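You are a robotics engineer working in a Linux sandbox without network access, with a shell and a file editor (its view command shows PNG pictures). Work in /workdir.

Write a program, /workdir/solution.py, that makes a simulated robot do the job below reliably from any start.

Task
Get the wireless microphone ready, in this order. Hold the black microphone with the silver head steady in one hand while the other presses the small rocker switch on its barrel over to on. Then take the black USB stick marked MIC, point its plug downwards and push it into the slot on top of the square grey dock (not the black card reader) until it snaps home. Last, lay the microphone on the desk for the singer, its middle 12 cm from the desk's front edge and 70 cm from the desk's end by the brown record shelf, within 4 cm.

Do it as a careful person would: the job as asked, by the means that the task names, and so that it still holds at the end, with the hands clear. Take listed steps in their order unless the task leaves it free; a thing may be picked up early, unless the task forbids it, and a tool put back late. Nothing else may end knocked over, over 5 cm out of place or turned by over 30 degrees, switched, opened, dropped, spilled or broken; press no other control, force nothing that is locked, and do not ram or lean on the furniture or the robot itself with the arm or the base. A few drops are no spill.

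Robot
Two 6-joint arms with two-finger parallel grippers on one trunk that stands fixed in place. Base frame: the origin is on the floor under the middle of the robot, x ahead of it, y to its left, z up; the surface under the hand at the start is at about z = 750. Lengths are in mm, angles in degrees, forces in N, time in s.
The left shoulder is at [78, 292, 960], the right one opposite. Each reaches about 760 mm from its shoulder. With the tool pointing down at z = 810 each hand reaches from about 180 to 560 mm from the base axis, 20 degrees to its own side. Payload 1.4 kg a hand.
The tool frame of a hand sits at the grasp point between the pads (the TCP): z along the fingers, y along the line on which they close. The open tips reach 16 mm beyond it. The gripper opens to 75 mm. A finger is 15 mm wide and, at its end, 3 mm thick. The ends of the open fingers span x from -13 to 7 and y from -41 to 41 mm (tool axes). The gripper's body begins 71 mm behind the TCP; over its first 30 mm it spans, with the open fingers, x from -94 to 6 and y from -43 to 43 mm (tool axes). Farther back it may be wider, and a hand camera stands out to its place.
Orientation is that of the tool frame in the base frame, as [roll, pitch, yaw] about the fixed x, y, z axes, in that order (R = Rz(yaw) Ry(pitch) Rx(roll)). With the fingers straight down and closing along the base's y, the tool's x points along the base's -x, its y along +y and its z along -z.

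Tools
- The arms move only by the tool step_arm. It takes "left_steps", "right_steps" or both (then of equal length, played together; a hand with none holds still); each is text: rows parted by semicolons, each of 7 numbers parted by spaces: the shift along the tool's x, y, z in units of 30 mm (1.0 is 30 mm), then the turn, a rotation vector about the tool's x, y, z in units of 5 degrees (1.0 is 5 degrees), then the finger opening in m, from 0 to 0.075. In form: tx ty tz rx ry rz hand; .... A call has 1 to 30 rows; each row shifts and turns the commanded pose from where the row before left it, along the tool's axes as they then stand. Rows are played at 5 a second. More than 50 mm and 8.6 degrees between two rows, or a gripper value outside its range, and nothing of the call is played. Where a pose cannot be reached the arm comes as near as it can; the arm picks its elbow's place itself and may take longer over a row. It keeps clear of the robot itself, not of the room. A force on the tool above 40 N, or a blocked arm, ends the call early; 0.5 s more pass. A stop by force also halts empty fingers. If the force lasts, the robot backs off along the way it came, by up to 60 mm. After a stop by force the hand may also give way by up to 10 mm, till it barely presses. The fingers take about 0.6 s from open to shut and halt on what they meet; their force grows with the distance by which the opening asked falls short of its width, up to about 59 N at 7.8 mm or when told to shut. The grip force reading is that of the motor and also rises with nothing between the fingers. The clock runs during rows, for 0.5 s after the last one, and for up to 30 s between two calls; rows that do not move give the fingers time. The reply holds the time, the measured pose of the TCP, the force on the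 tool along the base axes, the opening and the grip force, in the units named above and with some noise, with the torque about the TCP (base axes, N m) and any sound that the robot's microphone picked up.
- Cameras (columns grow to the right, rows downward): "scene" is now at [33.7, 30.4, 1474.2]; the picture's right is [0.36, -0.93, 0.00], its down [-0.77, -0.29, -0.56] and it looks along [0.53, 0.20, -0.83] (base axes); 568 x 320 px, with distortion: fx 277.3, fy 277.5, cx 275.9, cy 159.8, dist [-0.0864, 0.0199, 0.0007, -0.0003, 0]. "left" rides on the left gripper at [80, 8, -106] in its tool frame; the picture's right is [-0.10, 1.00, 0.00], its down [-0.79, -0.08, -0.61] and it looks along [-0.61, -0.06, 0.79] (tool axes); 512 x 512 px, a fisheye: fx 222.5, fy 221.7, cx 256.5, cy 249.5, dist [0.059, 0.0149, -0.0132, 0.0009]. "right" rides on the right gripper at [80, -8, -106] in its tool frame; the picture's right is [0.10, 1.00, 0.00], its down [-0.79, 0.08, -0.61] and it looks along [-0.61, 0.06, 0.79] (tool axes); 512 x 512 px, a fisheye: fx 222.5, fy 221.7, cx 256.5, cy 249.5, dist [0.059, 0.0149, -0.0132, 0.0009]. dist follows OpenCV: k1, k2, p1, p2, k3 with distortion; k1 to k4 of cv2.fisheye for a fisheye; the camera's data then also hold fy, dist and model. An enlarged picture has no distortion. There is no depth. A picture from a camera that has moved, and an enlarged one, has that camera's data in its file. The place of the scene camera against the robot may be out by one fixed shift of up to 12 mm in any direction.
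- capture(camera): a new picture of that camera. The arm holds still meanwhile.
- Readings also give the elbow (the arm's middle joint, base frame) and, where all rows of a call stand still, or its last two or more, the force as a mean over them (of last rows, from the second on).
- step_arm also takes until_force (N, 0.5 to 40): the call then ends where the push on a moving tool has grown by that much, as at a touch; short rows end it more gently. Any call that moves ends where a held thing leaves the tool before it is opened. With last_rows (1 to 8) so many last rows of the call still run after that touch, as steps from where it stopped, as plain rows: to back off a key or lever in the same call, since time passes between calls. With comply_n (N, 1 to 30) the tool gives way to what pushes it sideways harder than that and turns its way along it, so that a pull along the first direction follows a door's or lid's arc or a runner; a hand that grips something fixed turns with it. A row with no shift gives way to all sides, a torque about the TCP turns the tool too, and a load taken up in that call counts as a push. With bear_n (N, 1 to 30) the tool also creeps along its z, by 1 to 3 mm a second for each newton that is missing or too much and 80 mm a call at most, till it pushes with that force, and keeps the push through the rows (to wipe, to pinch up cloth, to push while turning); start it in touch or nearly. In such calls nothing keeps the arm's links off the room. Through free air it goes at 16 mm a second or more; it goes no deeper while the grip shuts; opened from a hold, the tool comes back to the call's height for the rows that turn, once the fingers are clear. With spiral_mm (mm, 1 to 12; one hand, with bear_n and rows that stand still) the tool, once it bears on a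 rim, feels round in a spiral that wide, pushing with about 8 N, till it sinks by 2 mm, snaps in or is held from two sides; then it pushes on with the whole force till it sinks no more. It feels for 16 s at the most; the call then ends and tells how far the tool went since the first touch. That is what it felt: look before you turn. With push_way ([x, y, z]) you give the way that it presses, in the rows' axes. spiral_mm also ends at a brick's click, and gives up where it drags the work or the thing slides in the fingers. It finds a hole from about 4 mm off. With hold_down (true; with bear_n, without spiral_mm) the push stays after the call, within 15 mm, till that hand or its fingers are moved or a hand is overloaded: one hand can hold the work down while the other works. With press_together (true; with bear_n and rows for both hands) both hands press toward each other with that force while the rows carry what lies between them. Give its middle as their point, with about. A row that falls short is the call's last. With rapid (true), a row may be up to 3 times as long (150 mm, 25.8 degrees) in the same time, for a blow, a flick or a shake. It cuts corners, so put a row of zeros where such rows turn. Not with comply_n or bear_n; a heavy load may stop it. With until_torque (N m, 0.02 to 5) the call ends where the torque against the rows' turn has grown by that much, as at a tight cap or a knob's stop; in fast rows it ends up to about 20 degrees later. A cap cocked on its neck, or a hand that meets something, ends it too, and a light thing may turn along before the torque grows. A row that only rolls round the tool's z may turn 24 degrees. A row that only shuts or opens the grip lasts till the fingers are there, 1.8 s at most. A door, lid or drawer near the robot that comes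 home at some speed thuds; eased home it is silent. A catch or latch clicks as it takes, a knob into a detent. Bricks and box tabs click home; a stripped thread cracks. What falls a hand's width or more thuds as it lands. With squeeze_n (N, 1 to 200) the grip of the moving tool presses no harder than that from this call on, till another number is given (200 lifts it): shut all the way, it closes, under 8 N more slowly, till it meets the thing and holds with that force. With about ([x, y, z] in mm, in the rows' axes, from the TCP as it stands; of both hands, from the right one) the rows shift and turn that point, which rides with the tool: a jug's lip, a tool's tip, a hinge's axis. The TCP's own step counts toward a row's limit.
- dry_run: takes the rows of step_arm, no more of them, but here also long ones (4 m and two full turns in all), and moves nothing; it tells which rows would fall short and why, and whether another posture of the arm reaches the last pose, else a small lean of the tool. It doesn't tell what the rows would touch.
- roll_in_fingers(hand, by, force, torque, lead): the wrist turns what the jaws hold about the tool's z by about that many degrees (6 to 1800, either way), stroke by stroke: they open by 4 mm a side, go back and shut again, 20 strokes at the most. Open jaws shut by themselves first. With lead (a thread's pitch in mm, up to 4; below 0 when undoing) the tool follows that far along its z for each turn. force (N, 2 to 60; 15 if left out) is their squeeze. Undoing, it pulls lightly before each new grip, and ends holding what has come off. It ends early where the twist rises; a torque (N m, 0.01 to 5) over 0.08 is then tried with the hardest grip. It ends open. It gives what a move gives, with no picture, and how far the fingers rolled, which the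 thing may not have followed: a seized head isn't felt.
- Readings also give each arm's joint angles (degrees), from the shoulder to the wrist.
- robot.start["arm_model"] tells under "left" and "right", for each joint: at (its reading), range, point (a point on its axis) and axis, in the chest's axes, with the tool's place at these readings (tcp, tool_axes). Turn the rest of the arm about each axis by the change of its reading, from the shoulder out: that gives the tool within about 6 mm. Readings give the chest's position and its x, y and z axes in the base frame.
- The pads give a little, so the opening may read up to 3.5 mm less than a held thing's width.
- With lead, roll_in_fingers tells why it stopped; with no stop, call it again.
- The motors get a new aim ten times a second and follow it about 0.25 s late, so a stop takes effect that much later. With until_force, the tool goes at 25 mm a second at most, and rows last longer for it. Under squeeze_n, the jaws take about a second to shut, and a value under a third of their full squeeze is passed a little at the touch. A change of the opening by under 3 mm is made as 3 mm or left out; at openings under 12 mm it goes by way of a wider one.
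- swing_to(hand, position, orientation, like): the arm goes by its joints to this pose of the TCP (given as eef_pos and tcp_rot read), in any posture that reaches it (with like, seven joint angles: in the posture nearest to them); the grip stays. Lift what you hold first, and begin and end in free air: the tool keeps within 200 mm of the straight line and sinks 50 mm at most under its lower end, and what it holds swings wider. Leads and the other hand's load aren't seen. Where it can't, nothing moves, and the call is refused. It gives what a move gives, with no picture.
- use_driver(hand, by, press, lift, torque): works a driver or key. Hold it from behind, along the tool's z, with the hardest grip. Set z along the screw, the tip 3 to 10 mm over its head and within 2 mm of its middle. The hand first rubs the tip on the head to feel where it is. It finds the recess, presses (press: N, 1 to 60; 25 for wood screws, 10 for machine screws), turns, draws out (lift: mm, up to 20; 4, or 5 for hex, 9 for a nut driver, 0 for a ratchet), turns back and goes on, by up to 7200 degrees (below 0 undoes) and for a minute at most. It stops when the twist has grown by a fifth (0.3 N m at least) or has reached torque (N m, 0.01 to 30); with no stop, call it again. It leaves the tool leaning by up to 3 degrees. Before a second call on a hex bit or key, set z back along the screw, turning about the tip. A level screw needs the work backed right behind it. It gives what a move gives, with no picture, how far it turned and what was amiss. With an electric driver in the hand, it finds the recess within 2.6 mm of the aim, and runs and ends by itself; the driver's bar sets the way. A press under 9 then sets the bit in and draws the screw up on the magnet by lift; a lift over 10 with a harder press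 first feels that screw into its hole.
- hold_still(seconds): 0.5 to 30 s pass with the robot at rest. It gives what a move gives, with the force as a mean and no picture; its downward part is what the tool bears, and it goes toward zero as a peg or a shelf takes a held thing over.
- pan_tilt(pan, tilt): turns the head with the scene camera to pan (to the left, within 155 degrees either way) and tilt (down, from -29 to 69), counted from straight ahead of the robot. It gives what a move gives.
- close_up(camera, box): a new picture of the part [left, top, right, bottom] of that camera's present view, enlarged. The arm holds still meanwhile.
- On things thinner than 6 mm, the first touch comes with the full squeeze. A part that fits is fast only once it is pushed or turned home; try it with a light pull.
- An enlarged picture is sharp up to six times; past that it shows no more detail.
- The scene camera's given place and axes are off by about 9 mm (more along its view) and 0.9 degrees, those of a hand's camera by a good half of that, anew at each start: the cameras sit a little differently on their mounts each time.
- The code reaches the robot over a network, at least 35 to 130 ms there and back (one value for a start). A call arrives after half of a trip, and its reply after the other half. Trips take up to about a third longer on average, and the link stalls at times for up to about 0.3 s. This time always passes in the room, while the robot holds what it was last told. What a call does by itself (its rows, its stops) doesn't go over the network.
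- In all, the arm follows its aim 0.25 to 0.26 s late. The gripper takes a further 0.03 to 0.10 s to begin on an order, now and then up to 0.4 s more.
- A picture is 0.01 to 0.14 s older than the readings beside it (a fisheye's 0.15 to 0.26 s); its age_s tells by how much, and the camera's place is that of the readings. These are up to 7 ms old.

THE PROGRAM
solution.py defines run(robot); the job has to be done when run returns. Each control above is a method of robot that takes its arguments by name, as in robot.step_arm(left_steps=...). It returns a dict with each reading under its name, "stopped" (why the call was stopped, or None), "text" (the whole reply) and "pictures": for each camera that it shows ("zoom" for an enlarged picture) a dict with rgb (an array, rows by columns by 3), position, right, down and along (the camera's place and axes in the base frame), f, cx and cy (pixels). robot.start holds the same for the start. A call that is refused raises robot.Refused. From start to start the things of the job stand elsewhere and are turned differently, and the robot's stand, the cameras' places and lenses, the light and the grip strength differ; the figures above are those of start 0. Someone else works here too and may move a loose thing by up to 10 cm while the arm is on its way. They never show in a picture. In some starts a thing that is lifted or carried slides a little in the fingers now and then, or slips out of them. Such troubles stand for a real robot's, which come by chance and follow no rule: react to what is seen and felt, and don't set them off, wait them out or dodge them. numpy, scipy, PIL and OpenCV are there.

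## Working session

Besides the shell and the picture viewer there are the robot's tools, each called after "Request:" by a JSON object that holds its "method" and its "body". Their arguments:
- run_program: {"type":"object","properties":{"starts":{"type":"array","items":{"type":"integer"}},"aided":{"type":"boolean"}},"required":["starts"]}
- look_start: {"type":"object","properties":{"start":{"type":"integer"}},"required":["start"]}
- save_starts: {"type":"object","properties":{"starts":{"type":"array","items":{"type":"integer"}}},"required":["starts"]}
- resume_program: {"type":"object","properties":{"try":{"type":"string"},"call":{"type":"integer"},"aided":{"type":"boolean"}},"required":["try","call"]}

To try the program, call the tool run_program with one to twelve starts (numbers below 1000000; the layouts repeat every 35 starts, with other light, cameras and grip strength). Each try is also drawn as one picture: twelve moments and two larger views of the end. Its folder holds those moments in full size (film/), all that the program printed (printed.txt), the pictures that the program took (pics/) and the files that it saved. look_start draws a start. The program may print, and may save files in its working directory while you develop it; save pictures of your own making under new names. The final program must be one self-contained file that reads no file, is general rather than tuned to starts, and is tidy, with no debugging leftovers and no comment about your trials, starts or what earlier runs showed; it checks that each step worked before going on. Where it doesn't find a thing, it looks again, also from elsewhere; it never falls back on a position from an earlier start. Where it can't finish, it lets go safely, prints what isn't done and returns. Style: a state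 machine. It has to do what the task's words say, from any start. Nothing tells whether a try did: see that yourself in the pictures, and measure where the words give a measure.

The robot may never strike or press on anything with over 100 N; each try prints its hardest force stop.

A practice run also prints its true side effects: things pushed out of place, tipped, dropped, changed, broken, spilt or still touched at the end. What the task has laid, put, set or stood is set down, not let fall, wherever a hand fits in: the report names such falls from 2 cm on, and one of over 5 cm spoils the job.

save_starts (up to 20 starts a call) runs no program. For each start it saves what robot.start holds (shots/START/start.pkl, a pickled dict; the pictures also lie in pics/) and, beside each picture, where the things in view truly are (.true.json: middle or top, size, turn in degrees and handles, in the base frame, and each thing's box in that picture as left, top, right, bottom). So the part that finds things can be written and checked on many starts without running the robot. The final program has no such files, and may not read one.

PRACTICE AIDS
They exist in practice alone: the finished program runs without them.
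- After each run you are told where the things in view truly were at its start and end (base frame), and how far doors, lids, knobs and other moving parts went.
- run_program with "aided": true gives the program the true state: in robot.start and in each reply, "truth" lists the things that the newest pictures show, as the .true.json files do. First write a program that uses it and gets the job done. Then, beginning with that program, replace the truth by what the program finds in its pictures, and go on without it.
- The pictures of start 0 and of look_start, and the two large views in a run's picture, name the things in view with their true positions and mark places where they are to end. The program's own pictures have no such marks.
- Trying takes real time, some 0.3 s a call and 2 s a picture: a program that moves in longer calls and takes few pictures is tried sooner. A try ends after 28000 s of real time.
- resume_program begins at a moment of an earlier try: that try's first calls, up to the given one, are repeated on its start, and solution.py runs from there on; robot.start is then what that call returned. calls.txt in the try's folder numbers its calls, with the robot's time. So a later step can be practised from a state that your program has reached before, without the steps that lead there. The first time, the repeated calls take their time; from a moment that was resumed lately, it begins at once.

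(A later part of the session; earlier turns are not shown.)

View /workdir/dev/v.png

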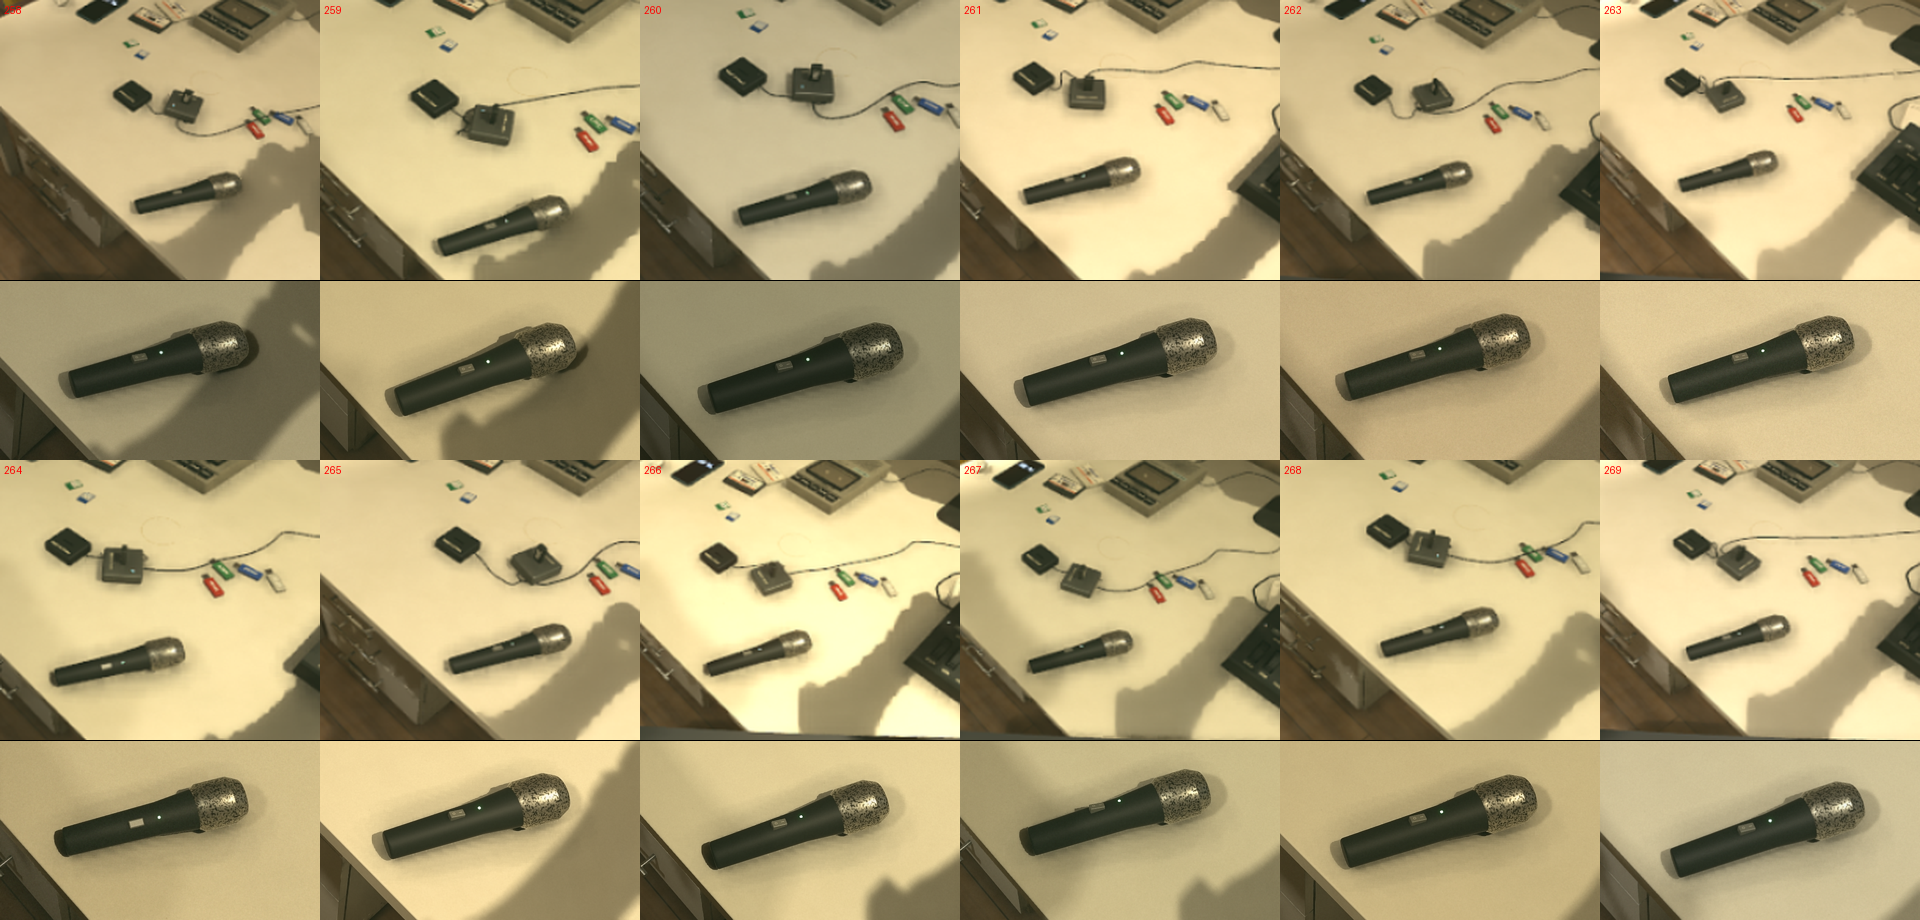

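```bash
cd /workdir && cmp solution.py final_v3.py && python3 -m py_compile solution.py && echo ok
```

```text
ok
```

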